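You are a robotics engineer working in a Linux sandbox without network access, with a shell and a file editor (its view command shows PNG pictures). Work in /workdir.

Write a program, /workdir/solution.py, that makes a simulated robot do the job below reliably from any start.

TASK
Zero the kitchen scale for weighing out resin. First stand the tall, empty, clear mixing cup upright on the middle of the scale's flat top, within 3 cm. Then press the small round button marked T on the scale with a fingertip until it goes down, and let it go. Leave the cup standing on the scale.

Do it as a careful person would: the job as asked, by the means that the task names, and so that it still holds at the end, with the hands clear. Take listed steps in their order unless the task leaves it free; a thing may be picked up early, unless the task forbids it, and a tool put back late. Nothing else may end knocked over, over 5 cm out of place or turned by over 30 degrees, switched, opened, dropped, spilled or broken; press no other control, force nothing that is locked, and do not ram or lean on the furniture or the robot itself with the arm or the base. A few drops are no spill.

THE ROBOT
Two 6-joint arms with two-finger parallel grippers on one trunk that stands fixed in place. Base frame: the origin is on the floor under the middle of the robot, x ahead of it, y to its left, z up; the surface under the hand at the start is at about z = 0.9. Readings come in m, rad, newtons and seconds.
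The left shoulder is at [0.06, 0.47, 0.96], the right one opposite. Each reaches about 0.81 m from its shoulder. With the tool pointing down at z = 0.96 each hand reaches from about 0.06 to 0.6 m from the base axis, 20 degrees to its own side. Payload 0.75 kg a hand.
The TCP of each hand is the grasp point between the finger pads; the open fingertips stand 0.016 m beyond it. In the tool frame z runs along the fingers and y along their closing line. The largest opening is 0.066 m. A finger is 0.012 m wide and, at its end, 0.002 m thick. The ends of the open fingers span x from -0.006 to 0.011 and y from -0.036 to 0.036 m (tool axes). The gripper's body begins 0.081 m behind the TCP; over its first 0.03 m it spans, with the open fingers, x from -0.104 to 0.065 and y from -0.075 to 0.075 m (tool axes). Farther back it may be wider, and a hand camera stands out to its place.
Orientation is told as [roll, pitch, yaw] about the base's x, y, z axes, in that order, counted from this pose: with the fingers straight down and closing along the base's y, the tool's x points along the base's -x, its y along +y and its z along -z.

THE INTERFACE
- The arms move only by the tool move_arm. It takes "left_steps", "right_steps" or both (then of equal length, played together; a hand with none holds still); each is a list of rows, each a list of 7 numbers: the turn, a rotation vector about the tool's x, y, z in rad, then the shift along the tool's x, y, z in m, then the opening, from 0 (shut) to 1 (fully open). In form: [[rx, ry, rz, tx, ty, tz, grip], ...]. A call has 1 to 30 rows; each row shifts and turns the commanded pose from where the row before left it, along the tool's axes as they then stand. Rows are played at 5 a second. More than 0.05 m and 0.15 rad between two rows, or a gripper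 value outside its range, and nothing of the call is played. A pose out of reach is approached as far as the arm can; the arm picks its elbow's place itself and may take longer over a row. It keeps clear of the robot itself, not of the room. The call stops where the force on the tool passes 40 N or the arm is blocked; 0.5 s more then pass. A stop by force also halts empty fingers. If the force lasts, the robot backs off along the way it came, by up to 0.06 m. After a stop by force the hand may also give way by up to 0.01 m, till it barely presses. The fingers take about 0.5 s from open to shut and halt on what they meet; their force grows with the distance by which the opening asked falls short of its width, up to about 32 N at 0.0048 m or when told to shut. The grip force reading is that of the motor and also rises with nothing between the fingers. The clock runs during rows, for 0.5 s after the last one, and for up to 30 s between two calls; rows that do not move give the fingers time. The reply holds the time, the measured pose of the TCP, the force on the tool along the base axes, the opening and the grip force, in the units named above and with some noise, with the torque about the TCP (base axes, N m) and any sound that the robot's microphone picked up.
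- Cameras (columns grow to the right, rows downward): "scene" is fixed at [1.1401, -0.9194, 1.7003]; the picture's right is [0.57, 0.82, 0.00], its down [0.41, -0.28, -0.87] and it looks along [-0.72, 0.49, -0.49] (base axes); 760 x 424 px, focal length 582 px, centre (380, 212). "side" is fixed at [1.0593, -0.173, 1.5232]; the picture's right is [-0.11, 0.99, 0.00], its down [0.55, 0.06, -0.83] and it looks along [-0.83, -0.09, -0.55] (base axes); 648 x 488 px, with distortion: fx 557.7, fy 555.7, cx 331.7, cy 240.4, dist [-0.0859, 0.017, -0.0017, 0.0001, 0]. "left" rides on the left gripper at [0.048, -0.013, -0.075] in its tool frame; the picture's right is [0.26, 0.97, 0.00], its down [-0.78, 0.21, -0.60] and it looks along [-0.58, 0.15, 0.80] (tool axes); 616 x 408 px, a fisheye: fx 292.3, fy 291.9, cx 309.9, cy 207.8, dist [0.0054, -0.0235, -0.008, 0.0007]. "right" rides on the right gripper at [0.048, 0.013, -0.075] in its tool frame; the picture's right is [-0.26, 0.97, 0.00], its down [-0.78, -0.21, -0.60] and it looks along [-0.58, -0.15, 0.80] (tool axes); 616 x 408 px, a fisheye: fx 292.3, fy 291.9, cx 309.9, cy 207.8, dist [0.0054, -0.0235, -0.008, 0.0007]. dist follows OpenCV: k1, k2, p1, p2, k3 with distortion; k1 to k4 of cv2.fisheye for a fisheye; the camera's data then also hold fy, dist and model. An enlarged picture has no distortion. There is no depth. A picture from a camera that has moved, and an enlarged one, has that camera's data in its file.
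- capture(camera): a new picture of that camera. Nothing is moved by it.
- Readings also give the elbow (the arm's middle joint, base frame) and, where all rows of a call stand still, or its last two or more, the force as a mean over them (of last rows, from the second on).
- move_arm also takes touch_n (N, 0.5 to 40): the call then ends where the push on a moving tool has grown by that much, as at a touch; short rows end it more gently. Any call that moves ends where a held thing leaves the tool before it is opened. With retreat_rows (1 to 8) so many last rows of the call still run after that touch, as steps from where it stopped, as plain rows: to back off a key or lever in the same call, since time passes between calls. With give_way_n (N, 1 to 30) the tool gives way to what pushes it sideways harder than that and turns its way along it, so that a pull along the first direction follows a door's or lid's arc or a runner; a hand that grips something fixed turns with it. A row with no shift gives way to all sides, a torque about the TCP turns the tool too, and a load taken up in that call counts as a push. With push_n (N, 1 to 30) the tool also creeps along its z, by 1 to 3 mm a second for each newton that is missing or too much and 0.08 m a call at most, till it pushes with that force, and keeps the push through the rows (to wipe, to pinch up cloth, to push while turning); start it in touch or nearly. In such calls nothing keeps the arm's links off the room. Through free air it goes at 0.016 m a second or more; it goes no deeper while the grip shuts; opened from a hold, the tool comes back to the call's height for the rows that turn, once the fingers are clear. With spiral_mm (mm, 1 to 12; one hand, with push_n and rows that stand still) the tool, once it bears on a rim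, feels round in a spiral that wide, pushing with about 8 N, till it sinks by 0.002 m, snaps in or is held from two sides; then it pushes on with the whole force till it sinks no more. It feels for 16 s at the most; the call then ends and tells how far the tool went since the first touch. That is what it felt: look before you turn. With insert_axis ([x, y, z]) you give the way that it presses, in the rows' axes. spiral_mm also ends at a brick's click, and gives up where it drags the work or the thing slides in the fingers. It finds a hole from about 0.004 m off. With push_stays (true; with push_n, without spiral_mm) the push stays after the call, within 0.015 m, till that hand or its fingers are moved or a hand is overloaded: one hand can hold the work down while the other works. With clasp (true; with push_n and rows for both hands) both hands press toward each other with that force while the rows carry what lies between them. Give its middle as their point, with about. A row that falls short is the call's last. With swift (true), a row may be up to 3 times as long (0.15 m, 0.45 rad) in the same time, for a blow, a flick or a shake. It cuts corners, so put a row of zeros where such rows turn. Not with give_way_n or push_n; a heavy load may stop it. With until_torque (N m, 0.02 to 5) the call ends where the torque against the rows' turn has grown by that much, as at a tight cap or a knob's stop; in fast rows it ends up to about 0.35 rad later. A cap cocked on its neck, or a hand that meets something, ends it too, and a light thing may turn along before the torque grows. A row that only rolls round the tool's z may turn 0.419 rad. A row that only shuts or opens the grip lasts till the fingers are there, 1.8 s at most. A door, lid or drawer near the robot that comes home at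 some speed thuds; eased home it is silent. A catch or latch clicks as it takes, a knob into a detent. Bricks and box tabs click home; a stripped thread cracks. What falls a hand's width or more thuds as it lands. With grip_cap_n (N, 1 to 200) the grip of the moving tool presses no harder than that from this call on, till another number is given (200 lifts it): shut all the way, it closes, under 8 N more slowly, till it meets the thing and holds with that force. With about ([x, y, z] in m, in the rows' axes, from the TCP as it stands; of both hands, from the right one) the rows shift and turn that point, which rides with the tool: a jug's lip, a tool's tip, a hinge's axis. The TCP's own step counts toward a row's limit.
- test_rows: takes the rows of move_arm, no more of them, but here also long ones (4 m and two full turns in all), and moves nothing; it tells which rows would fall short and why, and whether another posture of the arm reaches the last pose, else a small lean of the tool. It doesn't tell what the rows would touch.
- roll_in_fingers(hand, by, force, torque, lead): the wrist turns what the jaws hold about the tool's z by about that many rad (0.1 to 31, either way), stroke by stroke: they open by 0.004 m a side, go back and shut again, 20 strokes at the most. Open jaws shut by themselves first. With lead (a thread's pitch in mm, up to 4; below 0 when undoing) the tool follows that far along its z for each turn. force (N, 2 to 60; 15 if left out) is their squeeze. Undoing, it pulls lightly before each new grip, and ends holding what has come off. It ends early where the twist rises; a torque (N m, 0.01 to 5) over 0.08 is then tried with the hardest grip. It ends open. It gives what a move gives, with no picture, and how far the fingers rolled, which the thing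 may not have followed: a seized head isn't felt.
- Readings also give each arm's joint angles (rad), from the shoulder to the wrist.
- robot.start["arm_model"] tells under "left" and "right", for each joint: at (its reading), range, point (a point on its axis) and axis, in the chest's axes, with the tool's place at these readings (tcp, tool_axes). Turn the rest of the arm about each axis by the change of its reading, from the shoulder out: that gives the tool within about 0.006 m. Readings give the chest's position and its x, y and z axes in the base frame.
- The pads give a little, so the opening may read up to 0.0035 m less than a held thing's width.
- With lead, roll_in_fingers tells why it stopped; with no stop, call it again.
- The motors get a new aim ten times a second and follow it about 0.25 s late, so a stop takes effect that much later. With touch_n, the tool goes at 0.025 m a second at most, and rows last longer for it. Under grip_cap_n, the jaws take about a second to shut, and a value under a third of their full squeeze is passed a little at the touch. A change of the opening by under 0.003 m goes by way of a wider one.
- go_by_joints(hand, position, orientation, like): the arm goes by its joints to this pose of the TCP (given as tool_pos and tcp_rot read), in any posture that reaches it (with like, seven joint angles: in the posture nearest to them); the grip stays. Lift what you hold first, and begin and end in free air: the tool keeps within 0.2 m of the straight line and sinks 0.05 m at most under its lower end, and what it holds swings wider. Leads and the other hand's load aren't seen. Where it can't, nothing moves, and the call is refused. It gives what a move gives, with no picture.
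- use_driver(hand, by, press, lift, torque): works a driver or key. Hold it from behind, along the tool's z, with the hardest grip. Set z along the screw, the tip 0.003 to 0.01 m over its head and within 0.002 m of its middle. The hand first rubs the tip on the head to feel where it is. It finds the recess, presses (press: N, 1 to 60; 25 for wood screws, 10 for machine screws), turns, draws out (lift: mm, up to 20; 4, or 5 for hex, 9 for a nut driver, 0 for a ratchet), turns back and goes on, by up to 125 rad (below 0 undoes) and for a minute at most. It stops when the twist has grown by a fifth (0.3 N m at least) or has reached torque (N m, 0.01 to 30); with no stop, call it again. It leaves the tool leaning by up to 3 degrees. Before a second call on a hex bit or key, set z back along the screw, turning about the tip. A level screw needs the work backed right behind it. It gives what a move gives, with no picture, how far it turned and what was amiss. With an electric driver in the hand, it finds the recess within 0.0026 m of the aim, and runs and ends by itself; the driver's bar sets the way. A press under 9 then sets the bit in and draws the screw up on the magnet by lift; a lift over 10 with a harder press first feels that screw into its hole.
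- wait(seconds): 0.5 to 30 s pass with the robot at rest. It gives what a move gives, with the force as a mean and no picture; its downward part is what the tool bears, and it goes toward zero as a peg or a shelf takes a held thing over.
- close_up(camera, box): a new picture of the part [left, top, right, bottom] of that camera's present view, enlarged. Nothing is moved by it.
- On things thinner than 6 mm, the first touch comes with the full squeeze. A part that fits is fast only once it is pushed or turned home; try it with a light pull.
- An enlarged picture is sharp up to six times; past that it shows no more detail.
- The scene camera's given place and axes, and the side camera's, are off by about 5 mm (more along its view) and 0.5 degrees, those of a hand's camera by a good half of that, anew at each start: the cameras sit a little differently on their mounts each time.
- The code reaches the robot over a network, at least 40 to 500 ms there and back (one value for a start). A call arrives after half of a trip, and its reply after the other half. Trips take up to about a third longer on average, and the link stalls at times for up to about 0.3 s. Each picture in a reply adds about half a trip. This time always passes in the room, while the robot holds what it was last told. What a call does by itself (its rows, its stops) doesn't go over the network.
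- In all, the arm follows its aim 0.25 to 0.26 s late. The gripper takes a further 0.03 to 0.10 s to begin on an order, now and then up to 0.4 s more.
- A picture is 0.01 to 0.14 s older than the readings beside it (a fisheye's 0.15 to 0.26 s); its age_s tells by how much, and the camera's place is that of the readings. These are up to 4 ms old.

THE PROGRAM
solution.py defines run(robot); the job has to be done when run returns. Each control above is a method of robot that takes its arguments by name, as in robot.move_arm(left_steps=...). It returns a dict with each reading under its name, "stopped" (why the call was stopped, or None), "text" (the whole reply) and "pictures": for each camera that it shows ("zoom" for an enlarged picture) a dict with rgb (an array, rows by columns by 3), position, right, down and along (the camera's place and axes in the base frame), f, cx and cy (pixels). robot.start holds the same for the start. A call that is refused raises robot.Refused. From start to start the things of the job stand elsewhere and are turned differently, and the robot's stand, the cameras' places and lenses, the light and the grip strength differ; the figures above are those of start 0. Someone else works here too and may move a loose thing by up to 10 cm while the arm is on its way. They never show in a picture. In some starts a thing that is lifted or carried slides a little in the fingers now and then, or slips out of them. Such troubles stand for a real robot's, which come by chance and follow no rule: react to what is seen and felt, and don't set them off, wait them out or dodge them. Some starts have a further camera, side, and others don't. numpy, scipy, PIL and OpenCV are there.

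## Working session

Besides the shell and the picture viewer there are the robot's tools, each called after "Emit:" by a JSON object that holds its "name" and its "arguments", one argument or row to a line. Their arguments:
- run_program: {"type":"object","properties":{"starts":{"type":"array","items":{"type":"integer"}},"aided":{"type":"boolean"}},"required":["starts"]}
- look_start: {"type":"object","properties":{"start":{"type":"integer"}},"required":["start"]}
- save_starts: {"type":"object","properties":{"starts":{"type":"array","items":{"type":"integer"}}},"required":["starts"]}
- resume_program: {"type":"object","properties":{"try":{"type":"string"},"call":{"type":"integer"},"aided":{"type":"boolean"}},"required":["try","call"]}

Start 0 reads:
time_s: 0.0
left_tool_pos: [0.2667, 0.1139, 1.1199]
left_tcp_rot: [0.01, 0.005, -0.002]
left_force: [-0.8, -0.2, -1.2]
left_torque: [0.0, -0.07, -0.03]
left_width: 0.066
left_grip_force: 0.1
left_joint angles: [1.045, 0.225, 0.0, 1.075, 0.0, 1.854, 1.042]
left_elbow: [0.1231, 0.3621, 1.239]
right_tool_pos: [0.2417, -0.6687, 1.1221]
right_tcp_rot: [0.021, 0.019, 0.0]
right_force: [-1.4, 0.8, 0.7]
right_torque: [0.03, 0.03, 0.04]
right_width: 0.066
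right_grip_force: 0.1
right_joint angles: [-0.831, -0.26, 0.0, 1.642, 0.0, 1.789, -0.831]
right_elbow: [0.047, -0.455, 1.2649]
chest position: [0.0001, 0.0002, 0.9599]
chest axes: [[1.0, -0.0002, 0.0], [0.0002, 1.0, 0.0], [0.0, 0.0, 1.0]]
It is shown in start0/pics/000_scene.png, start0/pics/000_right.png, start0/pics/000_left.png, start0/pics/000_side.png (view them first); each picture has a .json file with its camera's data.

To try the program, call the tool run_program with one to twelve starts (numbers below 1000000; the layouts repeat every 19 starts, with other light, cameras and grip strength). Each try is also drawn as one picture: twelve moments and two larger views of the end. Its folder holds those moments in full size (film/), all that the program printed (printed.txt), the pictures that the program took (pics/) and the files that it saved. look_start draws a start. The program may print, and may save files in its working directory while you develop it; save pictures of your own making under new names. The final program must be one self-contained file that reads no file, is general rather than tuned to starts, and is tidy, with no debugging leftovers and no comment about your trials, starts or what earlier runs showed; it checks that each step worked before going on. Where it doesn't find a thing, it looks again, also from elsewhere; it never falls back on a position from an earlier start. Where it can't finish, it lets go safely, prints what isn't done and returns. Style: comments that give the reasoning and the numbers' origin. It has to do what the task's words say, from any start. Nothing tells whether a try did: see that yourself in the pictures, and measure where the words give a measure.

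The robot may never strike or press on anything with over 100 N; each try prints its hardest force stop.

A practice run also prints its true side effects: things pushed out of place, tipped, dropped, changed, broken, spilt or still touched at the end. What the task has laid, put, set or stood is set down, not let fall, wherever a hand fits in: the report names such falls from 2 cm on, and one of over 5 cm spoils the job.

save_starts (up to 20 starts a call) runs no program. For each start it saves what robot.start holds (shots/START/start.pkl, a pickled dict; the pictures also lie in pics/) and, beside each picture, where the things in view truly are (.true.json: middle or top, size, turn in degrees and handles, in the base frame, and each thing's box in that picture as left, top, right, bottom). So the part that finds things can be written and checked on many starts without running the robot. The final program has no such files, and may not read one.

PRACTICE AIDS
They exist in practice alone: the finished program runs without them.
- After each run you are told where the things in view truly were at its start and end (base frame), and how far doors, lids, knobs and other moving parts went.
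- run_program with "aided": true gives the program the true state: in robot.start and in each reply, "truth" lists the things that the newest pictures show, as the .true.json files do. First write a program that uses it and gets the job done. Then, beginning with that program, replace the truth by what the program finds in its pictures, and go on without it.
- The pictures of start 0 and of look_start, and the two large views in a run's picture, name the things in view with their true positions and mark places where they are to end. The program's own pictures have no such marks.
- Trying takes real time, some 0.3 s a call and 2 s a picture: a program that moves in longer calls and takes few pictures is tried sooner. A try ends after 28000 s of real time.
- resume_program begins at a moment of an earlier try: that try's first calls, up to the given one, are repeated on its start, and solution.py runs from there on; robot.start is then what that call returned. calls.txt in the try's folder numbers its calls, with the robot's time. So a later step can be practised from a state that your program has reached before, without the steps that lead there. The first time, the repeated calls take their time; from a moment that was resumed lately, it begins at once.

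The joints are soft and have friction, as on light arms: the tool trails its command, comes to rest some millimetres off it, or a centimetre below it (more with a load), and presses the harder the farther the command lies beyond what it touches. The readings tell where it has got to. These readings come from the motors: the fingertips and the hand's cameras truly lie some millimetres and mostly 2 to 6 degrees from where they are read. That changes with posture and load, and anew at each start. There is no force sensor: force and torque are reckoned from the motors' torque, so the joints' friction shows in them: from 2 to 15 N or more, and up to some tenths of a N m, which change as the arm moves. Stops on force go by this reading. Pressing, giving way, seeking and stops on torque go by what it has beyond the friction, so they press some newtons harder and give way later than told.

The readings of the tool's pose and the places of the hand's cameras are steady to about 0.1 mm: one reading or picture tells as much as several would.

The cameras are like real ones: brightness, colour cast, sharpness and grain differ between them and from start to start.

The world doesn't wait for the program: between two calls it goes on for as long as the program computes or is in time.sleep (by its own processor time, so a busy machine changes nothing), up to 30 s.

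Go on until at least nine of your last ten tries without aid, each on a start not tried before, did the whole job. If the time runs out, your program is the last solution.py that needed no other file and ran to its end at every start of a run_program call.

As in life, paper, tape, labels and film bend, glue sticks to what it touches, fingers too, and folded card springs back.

```bash
cd /workdir; ls -laR . | head -50; cat start0/pics/*.json; nproc; python3 -c "import cv2,scipy,numpy;print(cv2.__version__,scipy.__version__,numpy.__version__)"; pip list 2>/dev/null
```

```text
.:
total 16
drwxr-xr-x  4 agent agent 4096 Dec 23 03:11 .
drwxr-xr-x 22 root  root  4096 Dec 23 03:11 ..
drwxr-xr-x  2 agent agent 4096 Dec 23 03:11 pics
drwxr-xr-x  3 agent agent 4096 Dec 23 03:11 start0

./pics:
total 8
drwxr-xr-x 2 agent agent 4096 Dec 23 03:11 .
drwxr-xr-x 4 agent agent 4096 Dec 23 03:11 ..

./start0:
total 12
drwxr-xr-x 3 agent agent 4096 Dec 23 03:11 .
drwxr-xr-x 4 agent agent 4096 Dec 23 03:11 ..
drwxr-xr-x 2 agent agent 4096 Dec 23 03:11 pics

./start0/pics:
total 1460
drwxr-xr-x 2 agent agent   4096 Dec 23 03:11 .
drwxr-xr-x 3 agent agent   4096 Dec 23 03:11 ..
-rw-r--r-- 1 agent agent    272 Jan  1  1970 000_left.json
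-rw-r--r-- 1 agent agent 357019 Jan  1  1970 000_left.png
-rw-r--r-- 1 agent agent    276 Jan  1  1970 000_right.json
-rw-r--r-- 1 agent agent 348267 Jan  1  1970 000_right.png
-rw-r--r-- 1 agent agent    196 Jan  1  1970 000_scene.json
-rw-r--r-- 1 agent agent 405612 Jan  1  1970 000_scene.png
-rw-r--r-- 1 agent agent    275 Jan  1  1970 000_side.json
-rw-r--r-- 1 agent agent 345473 Jan  1  1970 000_side.png
{"position": [0.2183, 0.101, 1.1943], "right": [-0.2541, 0.9671, 0.0101], "down": [0.7789, 0.1984, 0.595], "along": [0.5735, 0.1591, -0.8037], "f": 292.3, "cx": 309.9, "cy": 207.8, "fy": 291.9, "dist": [0.0054, -0.0235, -0.008, 0.0007], "model": "fisheye", "age_s": 0.166}{"position": [0.1939, -0.6561, 1.1968], "right": [0.2575, 0.9661, 0.0151], "down": [0.7859, -0.2185, 0.5784], "along": [0.5621, -0.1371, -0.8156], "f": 292.3, "cx": 309.9, "cy": 207.8, "fy": 291.9, "dist": [0.0054, -0.0235, -0.008, 0.0007], "model": "fisheye", "age_s": 0.232}{"position": [1.1401, -0.9194, 1.7003], "right": [0.568, 0.823, 0.0], "down": [0.4056, -0.2799, -0.8701], "along": [-0.7161, 0.4942, -0.4928], "f": 582.5, "cx": 380.0, "cy": 212.0, "age_s": 0.043}{"position": [1.0593, -0.173, 1.5232], "right": [-0.1079, 0.9942, 0.0], "down": [0.549, 0.0596, -0.8337], "along": [-0.8288, -0.0899, -0.5523], "f": 557.7, "cx": 331.7, "cy": 240.4, "fy": 555.7, "dist": [-0.0859, 0.017, -0.0017, 0.0001, 0], "model": "radial", "age_s": 0.105}2
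4.12.0 1.16.1 2.3.5
```

View /workdir/start0/pics/000_scene.png

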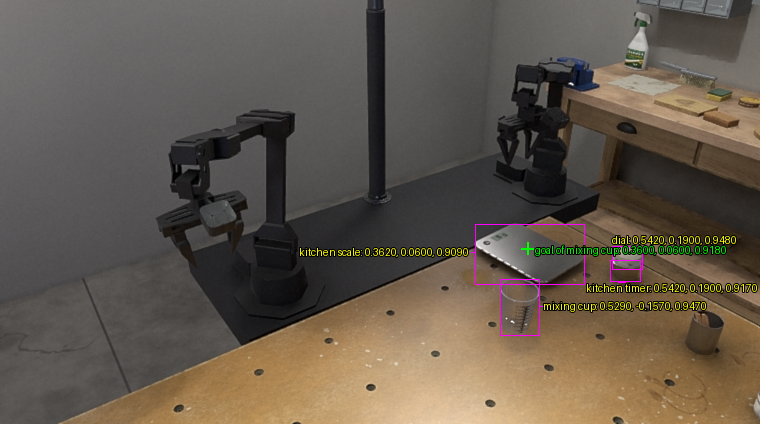

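View /workdir/start0/pics/000_right.png

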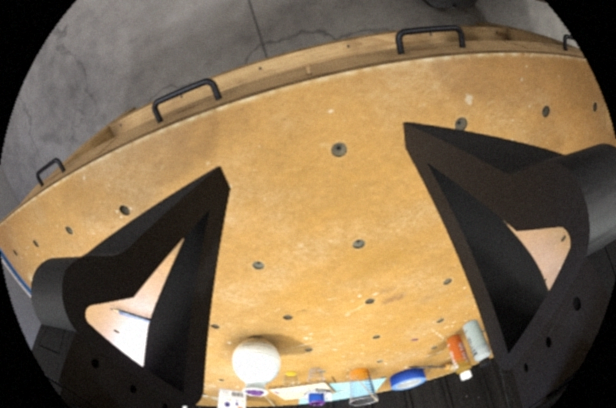

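View /workdir/start0/pics/000_left.png

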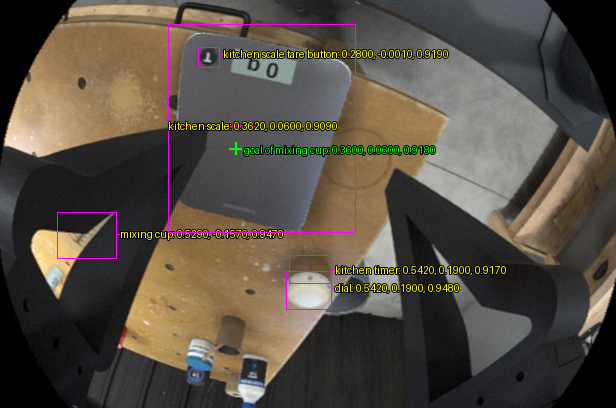

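View /workdir/start0/pics/000_side.png

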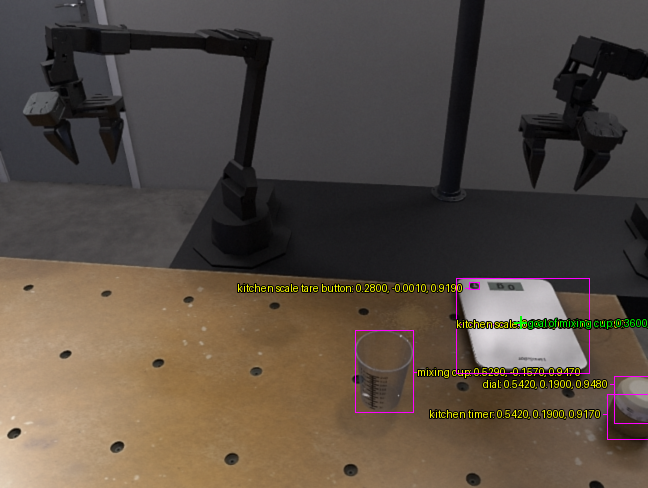

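Emit:
{"name": "save_starts", "arguments": {
  "starts": [0,1,2,3,4,5,6,7,8,9,10,11,12,13,14,15,16,17,18]
}}

```text
shots/0: start.pkl, pics/000_scene.true.json, pics/000_right.true.json, pics/000_left.true.json, pics/000_side.true.json
shots/1: start.pkl, pics/000_scene.true.json, pics/000_right.true.json, pics/000_left.true.json, pics/000_side.true.json
shots/2: start.pkl, pics/000_scene.true.json, pics/000_right.true.json, pics/000_left.true.json, pics/000_side.true.json
shots/3: start.pkl, pics/000_scene.true.json, pics/000_right.true.json, pics/000_left.true.json, pics/000_side.true.json
shots/4: start.pkl, pics/000_scene.true.json, pics/000_right.true.json, pics/000_left.true.json, pics/000_side.true.json
shots/5: start.pkl, pics/000_scene.true.json, pics/000_right.true.json, pics/000_left.true.json, pics/000_side.true.json
shots/6: start.pkl, pics/000_scene.true.json, pics/000_right.true.json, pics/000_left.true.json, pics/000_side.true.json
shots/7: start.pkl, pics/000_scene.true.json, pics/000_right.true.json, pics/000_left.true.json, pics/000_side.true.json
shots/8: start.pkl, pics/000_scene.true.json, pics/000_right.true.json, pics/000_left.true.json, pics/000_side.true.json
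shots/9: start.pkl, pics/000_scene.true.json, pics/000_right.true.json, pics/000_left.true.json, pics/000_side.true.json
shots/10: start.pkl, pics/000_scene.true.json, pics/000_right.true.json, pics/000_left.true.json, pics/000_side.true.json
shots/11: start.pkl, pics/000_scene.true.json, pics/000_right.true.json, pics/000_left.true.json, pics/000_side.true.json
shots/12: start.pkl, pics/000_scene.true.json, pics/000_right.true.json, pics/000_left.true.json, pics/000_side.true.json
shots/13: start.pkl, pics/000_scene.true.json, pics/000_right.true.json, pics/000_left.true.json, pics/000_side.true.json
shots/14: start.pkl, pics/000_scene.true.json, pics/000_right.true.json, pics/000_left.true.json, pics/000_side.true.json
shots/15: start.pkl, pics/000_scene.true.json, pics/000_right.true.json, pics/000_left.true.json, pics/000_side.true.json
shots/16: start.pkl, pics/000_scene.true.json, pics/000_right.true.json, pics/000_left.true.json, pics/000_side.true.json
shots/17: start.pkl, pics/000_scene.true.json, pics/000_right.true.json, pics/000_left.true.json, pics/000_side.true.json
shots/18: start.pkl, pics/000_scene.true.json, pics/000_right.true.json, pics/000_left.true.json, pics/000_side.true.json
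```

```bash
cd /workdir; ls shots/0 shots/0/pics; cat shots/0/pics/*.true.json; python3 -c "
import pickle,numpy as np
s=pickle.load(open('shots/0/start.pkl','rb'))
for k,v in s.items():
    if k=='pictures':
        for c,p in v.items(): print(c,{a:(b.shape if a=='rgb' else b) for a,b in p.items()})
    else: print(k,repr(v))
"
```

```text
shots/0:
pics
start.pkl

shots/0/pics:
000_left.json
000_left.png
000_left.true.json
000_right.json
000_right.png
000_right.true.json
000_scene.json
000_scene.png
000_scene.true.json
000_side.json
000_side.png
000_side.true.json
{"time_s": 0.0, "things": [{"name": "mixing cup", "centre": [0.529, -0.157, 0.947], "size": [0.074, 0.073, 0.095], "yaw": 123.0, "tilt": 0, "foot_top_z": [0.9, 0.995], "box": [57, 212, 116, 258]}, {"name": "kitchen scale pan", "top": [0.38, 0.061, 0.918], "size": [0.146, 0.14], "yaw": -86.0}, {"name": "kitchen scale tare button", "centre": [0.28, -0.001, 0.919], "handles": [[0.28, -0.001, 0.921]], "moves": "slides", "axis": [0.0, 0.0, -1.0], "now": -0.0, "shut_open": [0.0, 0.002], "box": [198, 47, 219, 67]}, {"name": "kitchen scale", "centre": [0.362, 0.06, 0.909], "size": [0.17, 0.22, 0.018], "yaw": -86.0, "tilt": 0, "foot_top_z": [0.9, 0.918], "box": [168, 24, 355, 232]}, {"name": "dial", "centre": [0.542, 0.19, 0.948], "moves": "turns", "axis": [0.0, 0.0, -1.0], "pivot": [0.542, 0.19, 0.939], "now": 0.0, "shut_open": [0.0, 355.0], "box": [286, 271, 331, 309]}, {"name": "kitchen timer", "centre": [0.542, 0.19, 0.917], "size": [0.062, 0.062, 0.034], "yaw": -75.0, "tilt": 0, "foot_top_z": [0.9, 0.934], "box": [289, 255, 331, 283]}]}{"time_s": 0.0, "things": [{"name": "mixing cup", "centre": [0.529, -0.157, 0.947], "size": [0.074, 0.073, 0.095], "yaw": 123.0, "tilt": 0, "foot_top_z": [0.9, 0.995]}, {"name": "kitchen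 scale pan", "top": [0.38, 0.061, 0.918], "size": [0.146, 0.14], "yaw": -86.0}, {"name": "kitchen scale tare button", "centre": [0.28, -0.001, 0.919], "handles": [[0.28, -0.001, 0.921]], "moves": "slides", "axis": [0.0, 0.0, -1.0], "now": -0.0, "shut_open": [0.0, 0.002]}, {"name": "kitchen scale", "centre": [0.362, 0.06, 0.909], "size": [0.17, 0.22, 0.018], "yaw": -86.0, "tilt": 0, "foot_top_z": [0.9, 0.918]}, {"name": "dial", "centre": [0.542, 0.19, 0.948], "moves": "turns", "axis": [0.0, 0.0, -1.0], "pivot": [0.542, 0.19, 0.939], "now": 0.0, "shut_open": [0.0, 355.0]}, {"name": "kitchen timer", "centre": [0.542, 0.19, 0.917], "size": [0.062, 0.062, 0.034], "yaw": -75.0, "tilt": 0, "foot_top_z": [0.9, 0.934]}]}{"time_s": 0.0, "things": [{"name": "mixing cup", "centre": [0.529, -0.157, 0.947], "size": [0.074, 0.073, 0.095], "yaw": 123.0, "tilt": 0, "foot_top_z": [0.9, 0.995], "box": [500, 279, 539, 335]}, {"name": "kitchen scale pan", "top": [0.38, 0.061, 0.918], "size": [0.146, 0.14], "yaw": -86.0}, {"name": "kitchen scale tare button", "centre": [0.28, -0.001, 0.919], "handles": [[0.28, -0.001, 0.921]], "moves": "slides", "axis": [0.0, 0.0, -1.0], "now": -0.0, "shut_open": [0.0, 0.002]}, {"name": "kitchen scale", "centre": [0.362, 0.06, 0.909], "size": [0.17, 0.22, 0.018], "yaw": -86.0, "tilt": 0, "foot_top_z": [0.9, 0.918], "box": [475, 224, 584, 284]}, {"name": "dial", "centre": [0.542, 0.19, 0.948], "moves": "turns", "axis": [0.0, 0.0, -1.0], "pivot": [0.542, 0.19, 0.939], "now": 0.0, "shut_open": [0.0, 355.0], "box": [612, 246, 642, 269]}, {"name": "kitchen timer", "centre": [0.542, 0.19, 0.917], "size": [0.062, 0.062, 0.034], "yaw": -75.0, "tilt": 0, "foot_top_z": [0.9, 0.934], "box": [610, 260, 640, 281]}]}{"time_s": 0.0, "things": [{"name": "mixing cup", "centre":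 [0.529, -0.157, 0.947], "size": [0.074, 0.073, 0.095], "yaw": 123.0, "tilt": 0, "foot_top_z": [0.9, 0.995], "box": [355, 330, 413, 412]}, {"name": "kitchen scale pan", "top": [0.38, 0.061, 0.918], "size": [0.146, 0.14], "yaw": -86.0}, {"name": "kitchen scale tare button", "centre": [0.28, -0.001, 0.919], "handles": [[0.28, -0.001, 0.921]], "moves": "slides", "axis": [0.0, 0.0, -1.0], "now": -0.0, "shut_open": [0.0, 0.002], "box": [469, 282, 479, 289]}, {"name": "kitchen scale", "centre": [0.362, 0.06, 0.909], "size": [0.17, 0.22, 0.018], "yaw": -86.0, "tilt": 0, "foot_top_z": [0.9, 0.918], "box": [456, 278, 589, 373]}, {"name": "dial", "centre": [0.542, 0.19, 0.948], "moves": "turns", "axis": [0.0, 0.0, -1.0], "pivot": [0.542, 0.19, 0.939], "now": 0.0, "shut_open": [0.0, 355.0], "box": [614, 376, 667, 423]}, {"name": "kitchen timer", "centre": [0.542, 0.19, 0.917], "size": [0.062, 0.062, 0.034], "yaw": -75.0, "tilt": 0, "foot_top_z": [0.9, 0.934], "box": [607, 394, 661, 439]}]}stopped None
text 'time_s: 0.0\nleft_tool_pos: [0.2667, 0.1139, 1.1199]\nleft_tcp_rot: [0.01, 0.005, -0.002]\nleft_force: [-0.8, -0.2, -1.2]\nleft_torque: [0.0, -0.07, -0.03]\nleft_width: 0.066\nleft_grip_force: 0.1\nleft_joint angles: [1.045, 0.225, 0.0, 1.075, 0.0, 1.854, 1.042]\nleft_elbow: [0.1231, 0.3621, 1.239]\nright_tool_pos: [0.2417, -0.6687, 1.1221]\nright_tcp_rot: [0.021, 0.019, 0.0]\nright_force: [-1.4, 0.8, 0.7]\nright_torque: [0.03, 0.03, 0.04]\nright_width: 0.066\nright_grip_force: 0.1\nright_joint angles: [-0.831, -0.26, 0.0, 1.642, 0.0, 1.789, -0.831]\nright_elbow: [0.047, -0.455, 1.2649]\nchest position: [0.0001, 0.0002, 0.9599]\nchest axes: [[1.0, -0.0002, 0.0], [0.0002, 1.0, 0.0], [0.0, 0.0, 1.0]]'
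time_s 0.0
left_tool_pos [0.2667, 0.1139, 1.1199]
left_tcp_rot [0.01, 0.005, -0.002]
left_force [-0.8, -0.2, -1.2]
left_torque [0.0, -0.07, -0.03]
left_width 0.066
left_grip_force 0.1
left_joint angles [1.045, 0.225, 0.0, 1.075, 0.0, 1.854, 1.042]
left_elbow [0.1231, 0.3621, 1.239]
right_tool_pos [0.2417, -0.6687, 1.1221]
right_tcp_rot [0.021, 0.019, 0.0]
right_force [-1.4, 0.8, 0.7]
right_torque [0.03, 0.03, 0.04]
right_width 0.066
right_grip_force 0.1
right_joint angles [-0.831, -0.26, 0.0, 1.642, 0.0, 1.789, -0.831]
right_elbow [0.047, -0.455, 1.2649]
chest position [0.0001, 0.0002, 0.9599]
chest axes [[1.0, -0.0002, 0.0], [0.0002, 1.0, 0.0], [0.0, 0.0, 1.0]]
scene {'position': array([ 1.1401, -0.9194,  1.7003]), 'right': array([0.568, 0.823, 0.   ]), 'down': array([ 0.4056, -0.2799, -0.8701]), 'along': array([-0.7161,  0.4942, -0.4928]), 'f': 582.5, 'cx': 380.0, 'cy': 212.0, 'age_s': 0.043, 'rgb': (424, 760, 3)}
right {'position': array([ 0.1939, -0.6561,  1.1968]), 'right': array([0.2575, 0.9661, 0.0151]), 'down': array([ 0.7859, -0.2185,  0.5784]), 'along': array([ 0.5621, -0.1371, -0.8156]), 'f': 292.3, 'cx': 309.9, 'cy': 207.8, 'fy': 291.9, 'dist': array([ 0.0054, -0.0235, -0.008 ,  0.0007]), 'model': 'fisheye', 'age_s': 0.232, 'rgb': (408, 616, 3)}
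left {'position': array([0.2183, 0.101 , 1.1943]), 'right': array([-0.2541,  0.9671,  0.0101]), 'down': array([0.7789, 0.1984, 0.595 ]), 'along': array([ 0.5735,  0.1591, -0.8037]), 'f': 292.3, 'cx': 309.9, 'cy': 207.8, 'fy': 291.9, 'dist': array([ 0.0054, -0.0235, -0.008 ,  0.0007]), 'model': 'fisheye', 'age_s': 0.166, 'rgb': (408, 616, 3)}
side {'position': array([ 1.0593, -0.173 ,  1.5232]), 'right': array([-0.1079,  0.9942,  0.    ]), 'down': array([ 0.549 ,  0.0596, -0.8337]), 'along': array([-0.8288, -0.0899, -0.5523]), 'f': 557.7, 'cx': 331.7, 'cy': 240.4, 'fy': 555.7, 'dist': array([-0.0859,  0.017 , -0.0017,  0.0001,  0.    ]), 'model': 'radial', 'age_s': 0.105, 'rgb': (488, 648, 3)}
arm_model {'left': {'at': [1.04458, 0.22515, 0.0, 1.07442, 0.00087, 1.85406, 1.04266], 'range': [[-3.05433, 3.05433], [-1.81514, 1.22173], [0.0, 0.0], [0.03491, 3.10669], [-3.05433, 3.05433], [-1.8326, 2.19911], [-3.05433, 3.05433]], 'point': [[0.06, 0.47, -0.048], [0.06, 0.47, 0.0], [0.06, 0.47, 0.0], [0.1228, 0.3619, 0.2791], [0.2196, 0.1952, 0.3327], [0.268, 0.1119, 0.3595], [0.2672, 0.113, 0.2547]], 'axis': [[0.0, 0.0, -1.0], [0.8647, 0.5022, 0.0], [0.0, 0.0, 0.0], [0.8647, 0.5022, 0.0], [-0.4839, 0.8331, -0.2679], [0.8649, 0.502, -0.0008], [0.0068, -0.0101, 0.9999]], 'slides': [False, False, False, False, False, False, False], 'tcp': [0.2667, 0.1139, 0.1598], 'tool_axes': [[-1.0, 0.0013, 0.006], [0.0014, 0.9999, 0.0101], [-0.006, 0.0101, -0.9999]]}, 'right': {'at': [-0.83008, -0.26058, 0.0, 1.64183, -0.00035, 1.78949, -0.83008], 'range': [[-3.05433, 3.05433], [-1.81514, 1.22173], [0.0, 0.0], [0.03491, 3.10669], [-3.05433, 3.05433], [-1.8326, 2.19911], [-3.05433, 3.05433]], 'point': [[0.06, -0.47, -0.0481], [0.06, -0.47, 0.0], [0.06, -0.47, 0.0], [0.0467, -0.4554, 0.3052], [0.1792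, -0.6004, 0.3429], [0.2455, -0.6728, 0.3617], [0.2434, -0.6706, 0.257]], 'axis': [[0.0, 0.0, 1.0], [0.738, 0.6748, 0.0], [0.0, 0.0, 0.0], [0.738, 0.6748, 0.0], [0.6627, -0.7248, 0.1884], [0.738, 0.6748, -0.0003], [-0.0199, 0.0213, -0.9996]], 'slides': [False, False, False, False, False, False, False], 'tcp': [0.2416, -0.6686, 0.1621], 'tool_axes': [[-0.9998, 0.0006, 0.0191], [0.001, 0.9998, 0.0213], [-0.0191, 0.0213, -0.9996]]}}
```

```bash
cd /workdir; mkdir -p dev; cat > dev/util.py <<'E'
import pickle,json,glob,numpy as np,cv2
def load(i):
    s=pickle.load(open(f'/workdir/shots/{i}/start.pkl','rb'))
    return s
def truth(i):
    out={}
    for f in glob.glob(f'/workdir/shots/{i}/pics/*.true.json'):
        j=json.load(open(f))
        if isinstance(j,dict): j=j.get('things',j)
        for t in j: out[t['name']]=t
    return out
def sheet(ims,cols,path,scale=1):
    h=max(i.shape[0] for i in ims);w=max(i.shape[1] for i in ims)
    rows=(len(ims)+cols-1)//cols
    S=np.zeros((rows*h,cols*w,3),np.uint8)
    for k,i in enumerate(ims):
        if i.ndim==2:i=np.dstack([i]*3)
        S[k//cols*h:k//cols*h+i.shape[0],k%cols*w:k%cols*w+i.shape[1]]=i
    if scale!=1:S=cv2.resize(S,None,fx=scale,fy=scale,interpolation=cv2.INTER_AREA if scale<1 else cv2.INTER_CUBIC)
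    cv2.imwrite(path,S[...,::-1])
E
cd dev; python3 -c "
from util import *
ims=[]
for i in range(19):
    s=load(i); im=s['pictures']['scene']['rgb'].copy(); cv2.putText(im,str(i),(10,30),0,1,(255,255,0),2); ims.append(im)
    print(i,list(s['pictures']),im.shape,s['pictures']['scene']['position'],s['left_tool_pos'],s['right_tool_pos'],s['chest position'])
sheet(ims[:6],2,'a.png');sheet(ims[6:12],2,'b.png');sheet(ims[12:],2,'c.png')
"
```

```text
0 ['scene', 'right', 'left', 'side'] (424, 760, 3) [ 1.1401 -0.9194  1.7003] [0.2667, 0.1139, 1.1199] [0.2417, -0.6687, 1.1221] [0.0001, 0.0002, 0.9599]
1 ['scene', 'right', 'left', 'side'] (424, 760, 3) [-0.061  -0.7225  1.7499] [0.265, 0.1181, 1.1304] [0.3368, -0.7085, 1.0827] [0.0, 0.0001, 0.9599]
2 ['scene', 'right', 'left', 'side'] (424, 760, 3) [ 0.8324 -0.7508  1.7178] [0.3112, 0.1704, 1.094] [0.3369, -0.7084, 1.0805] [0.0, -0.0, 0.9598]
3 ['scene', 'right', 'left', 'side'] (424, 760, 3) [-0.1982 -0.7418  1.6769] [0.2714, 0.1034, 1.0936] [0.3083, -0.7382, 1.0828] [-0.0001, 0.0, 0.9601]
4 ['scene', 'right', 'left', 'side'] (424, 760, 3) [ 0.7694 -0.3586  1.4527] [0.268, 0.1107, 1.0934] [0.2619, -0.1244, 1.0938] [0.0, -0.0001, 0.9599]
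5 ['scene', 'right', 'left', 'side'] (424, 760, 3) [ 1.0442 -0.1143  1.6527] [0.2995, 0.1892, 1.0943] [0.3666, -0.6691, 1.0833] [0.0, -0.0001, 0.9601]
6 ['scene', 'right', 'left', 'side'] (424, 760, 3) [ 0.9328 -0.1275  1.5194] [0.2731, 0.0987, 1.0938] [0.3107, -0.1707, 1.0949] [0.0001, 0.0001, 0.9599]
7 ['scene', 'right', 'left', 'side'] (424, 760, 3) [0.7244 0.1225 1.6158] [0.3045, 0.1816, 1.0947] [0.2706, -0.1056, 1.094] [-0.0001, -0.0, 0.9602]
8 ['scene', 'right', 'left', 'side'] (424, 760, 3) [ 0.9123 -0.3548  1.7356] [0.3022, 0.1849, 1.0951] [0.3698, -0.6637, 1.0856] [0.0002, -0.0, 0.9599]
9 ['scene', 'right', 'left', 'side'] (424, 760, 3) [ 0.9079 -0.0895  1.7311] [0.2718, 0.1025, 1.0937] [0.2663, -0.6422, 1.1118] [-0.0, 0.0002, 0.9601]
10 ['scene', 'right', 'left', 'side'] (424, 760, 3) [ 1.1003 -0.2167  1.5616] [0.2603, 0.1283, 1.0945] [0.3405, -0.7039, 1.0817] [-0.0001, 0.0, 0.96]
11 ['scene', 'right', 'left', 'side'] (424, 760, 3) [ 1.019 -0.059  1.751] [0.3035, 0.1822, 1.0948] [0.3598, -0.6789, 1.0803] [-0.0, -0.0002, 0.9601]
12 ['scene', 'right', 'left', 'side'] (424, 760, 3) [-0.0412 -0.7448  1.7353] [0.3041, 0.1821, 1.0951] [0.3388, -0.7064, 1.0823] [0.0001, -0.0, 0.9601]
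13 ['scene', 'right', 'left', 'side'] (424, 760, 3) [0.7098 0.2045 1.6517] [0.3616, 0.3022, 1.0948] [0.2889, -0.0295, 1.093] [-0.0001, 0.0, 0.9601]
14 ['scene', 'right', 'left', 'side'] (424, 760, 3) [-0.0491  0.4071  1.6476] [0.3088, 0.1745, 1.1221] [0.3431, -0.7003, 1.0823] [0.0001, 0.0, 0.9599]
15 ['scene', 'right', 'left', 'side'] (424, 760, 3) [ 0.8465 -0.2806  1.6013] [0.2599, 0.1291, 1.0939] [0.2649, -0.1185, 1.0938] [-0.0001, 0.0001, 0.9601]
16 ['scene', 'right', 'left', 'side'] (424, 760, 3) [-0.0225 -0.6985  1.789 ] [0.3059, 0.1784, 1.1149] [0.3357, -0.7096, 1.0816] [0.0002, -0.0002, 0.9599]
17 ['scene', 'right', 'left', 'side'] (424, 760, 3) [0.8465 0.0316 1.4998] [0.2787, 0.2194, 1.1399] [0.2871, -0.041, 1.093] [0.0001, -0.0001, 0.9601]
18 ['scene', 'right', 'left', 'side'] (424, 760, 3) [-0.1384  0.4862  1.4898] [0.3104, 0.1703, 1.1297] [0.2796, -0.076, 1.0936] [-0.0, -0.0001, 0.9599]
```

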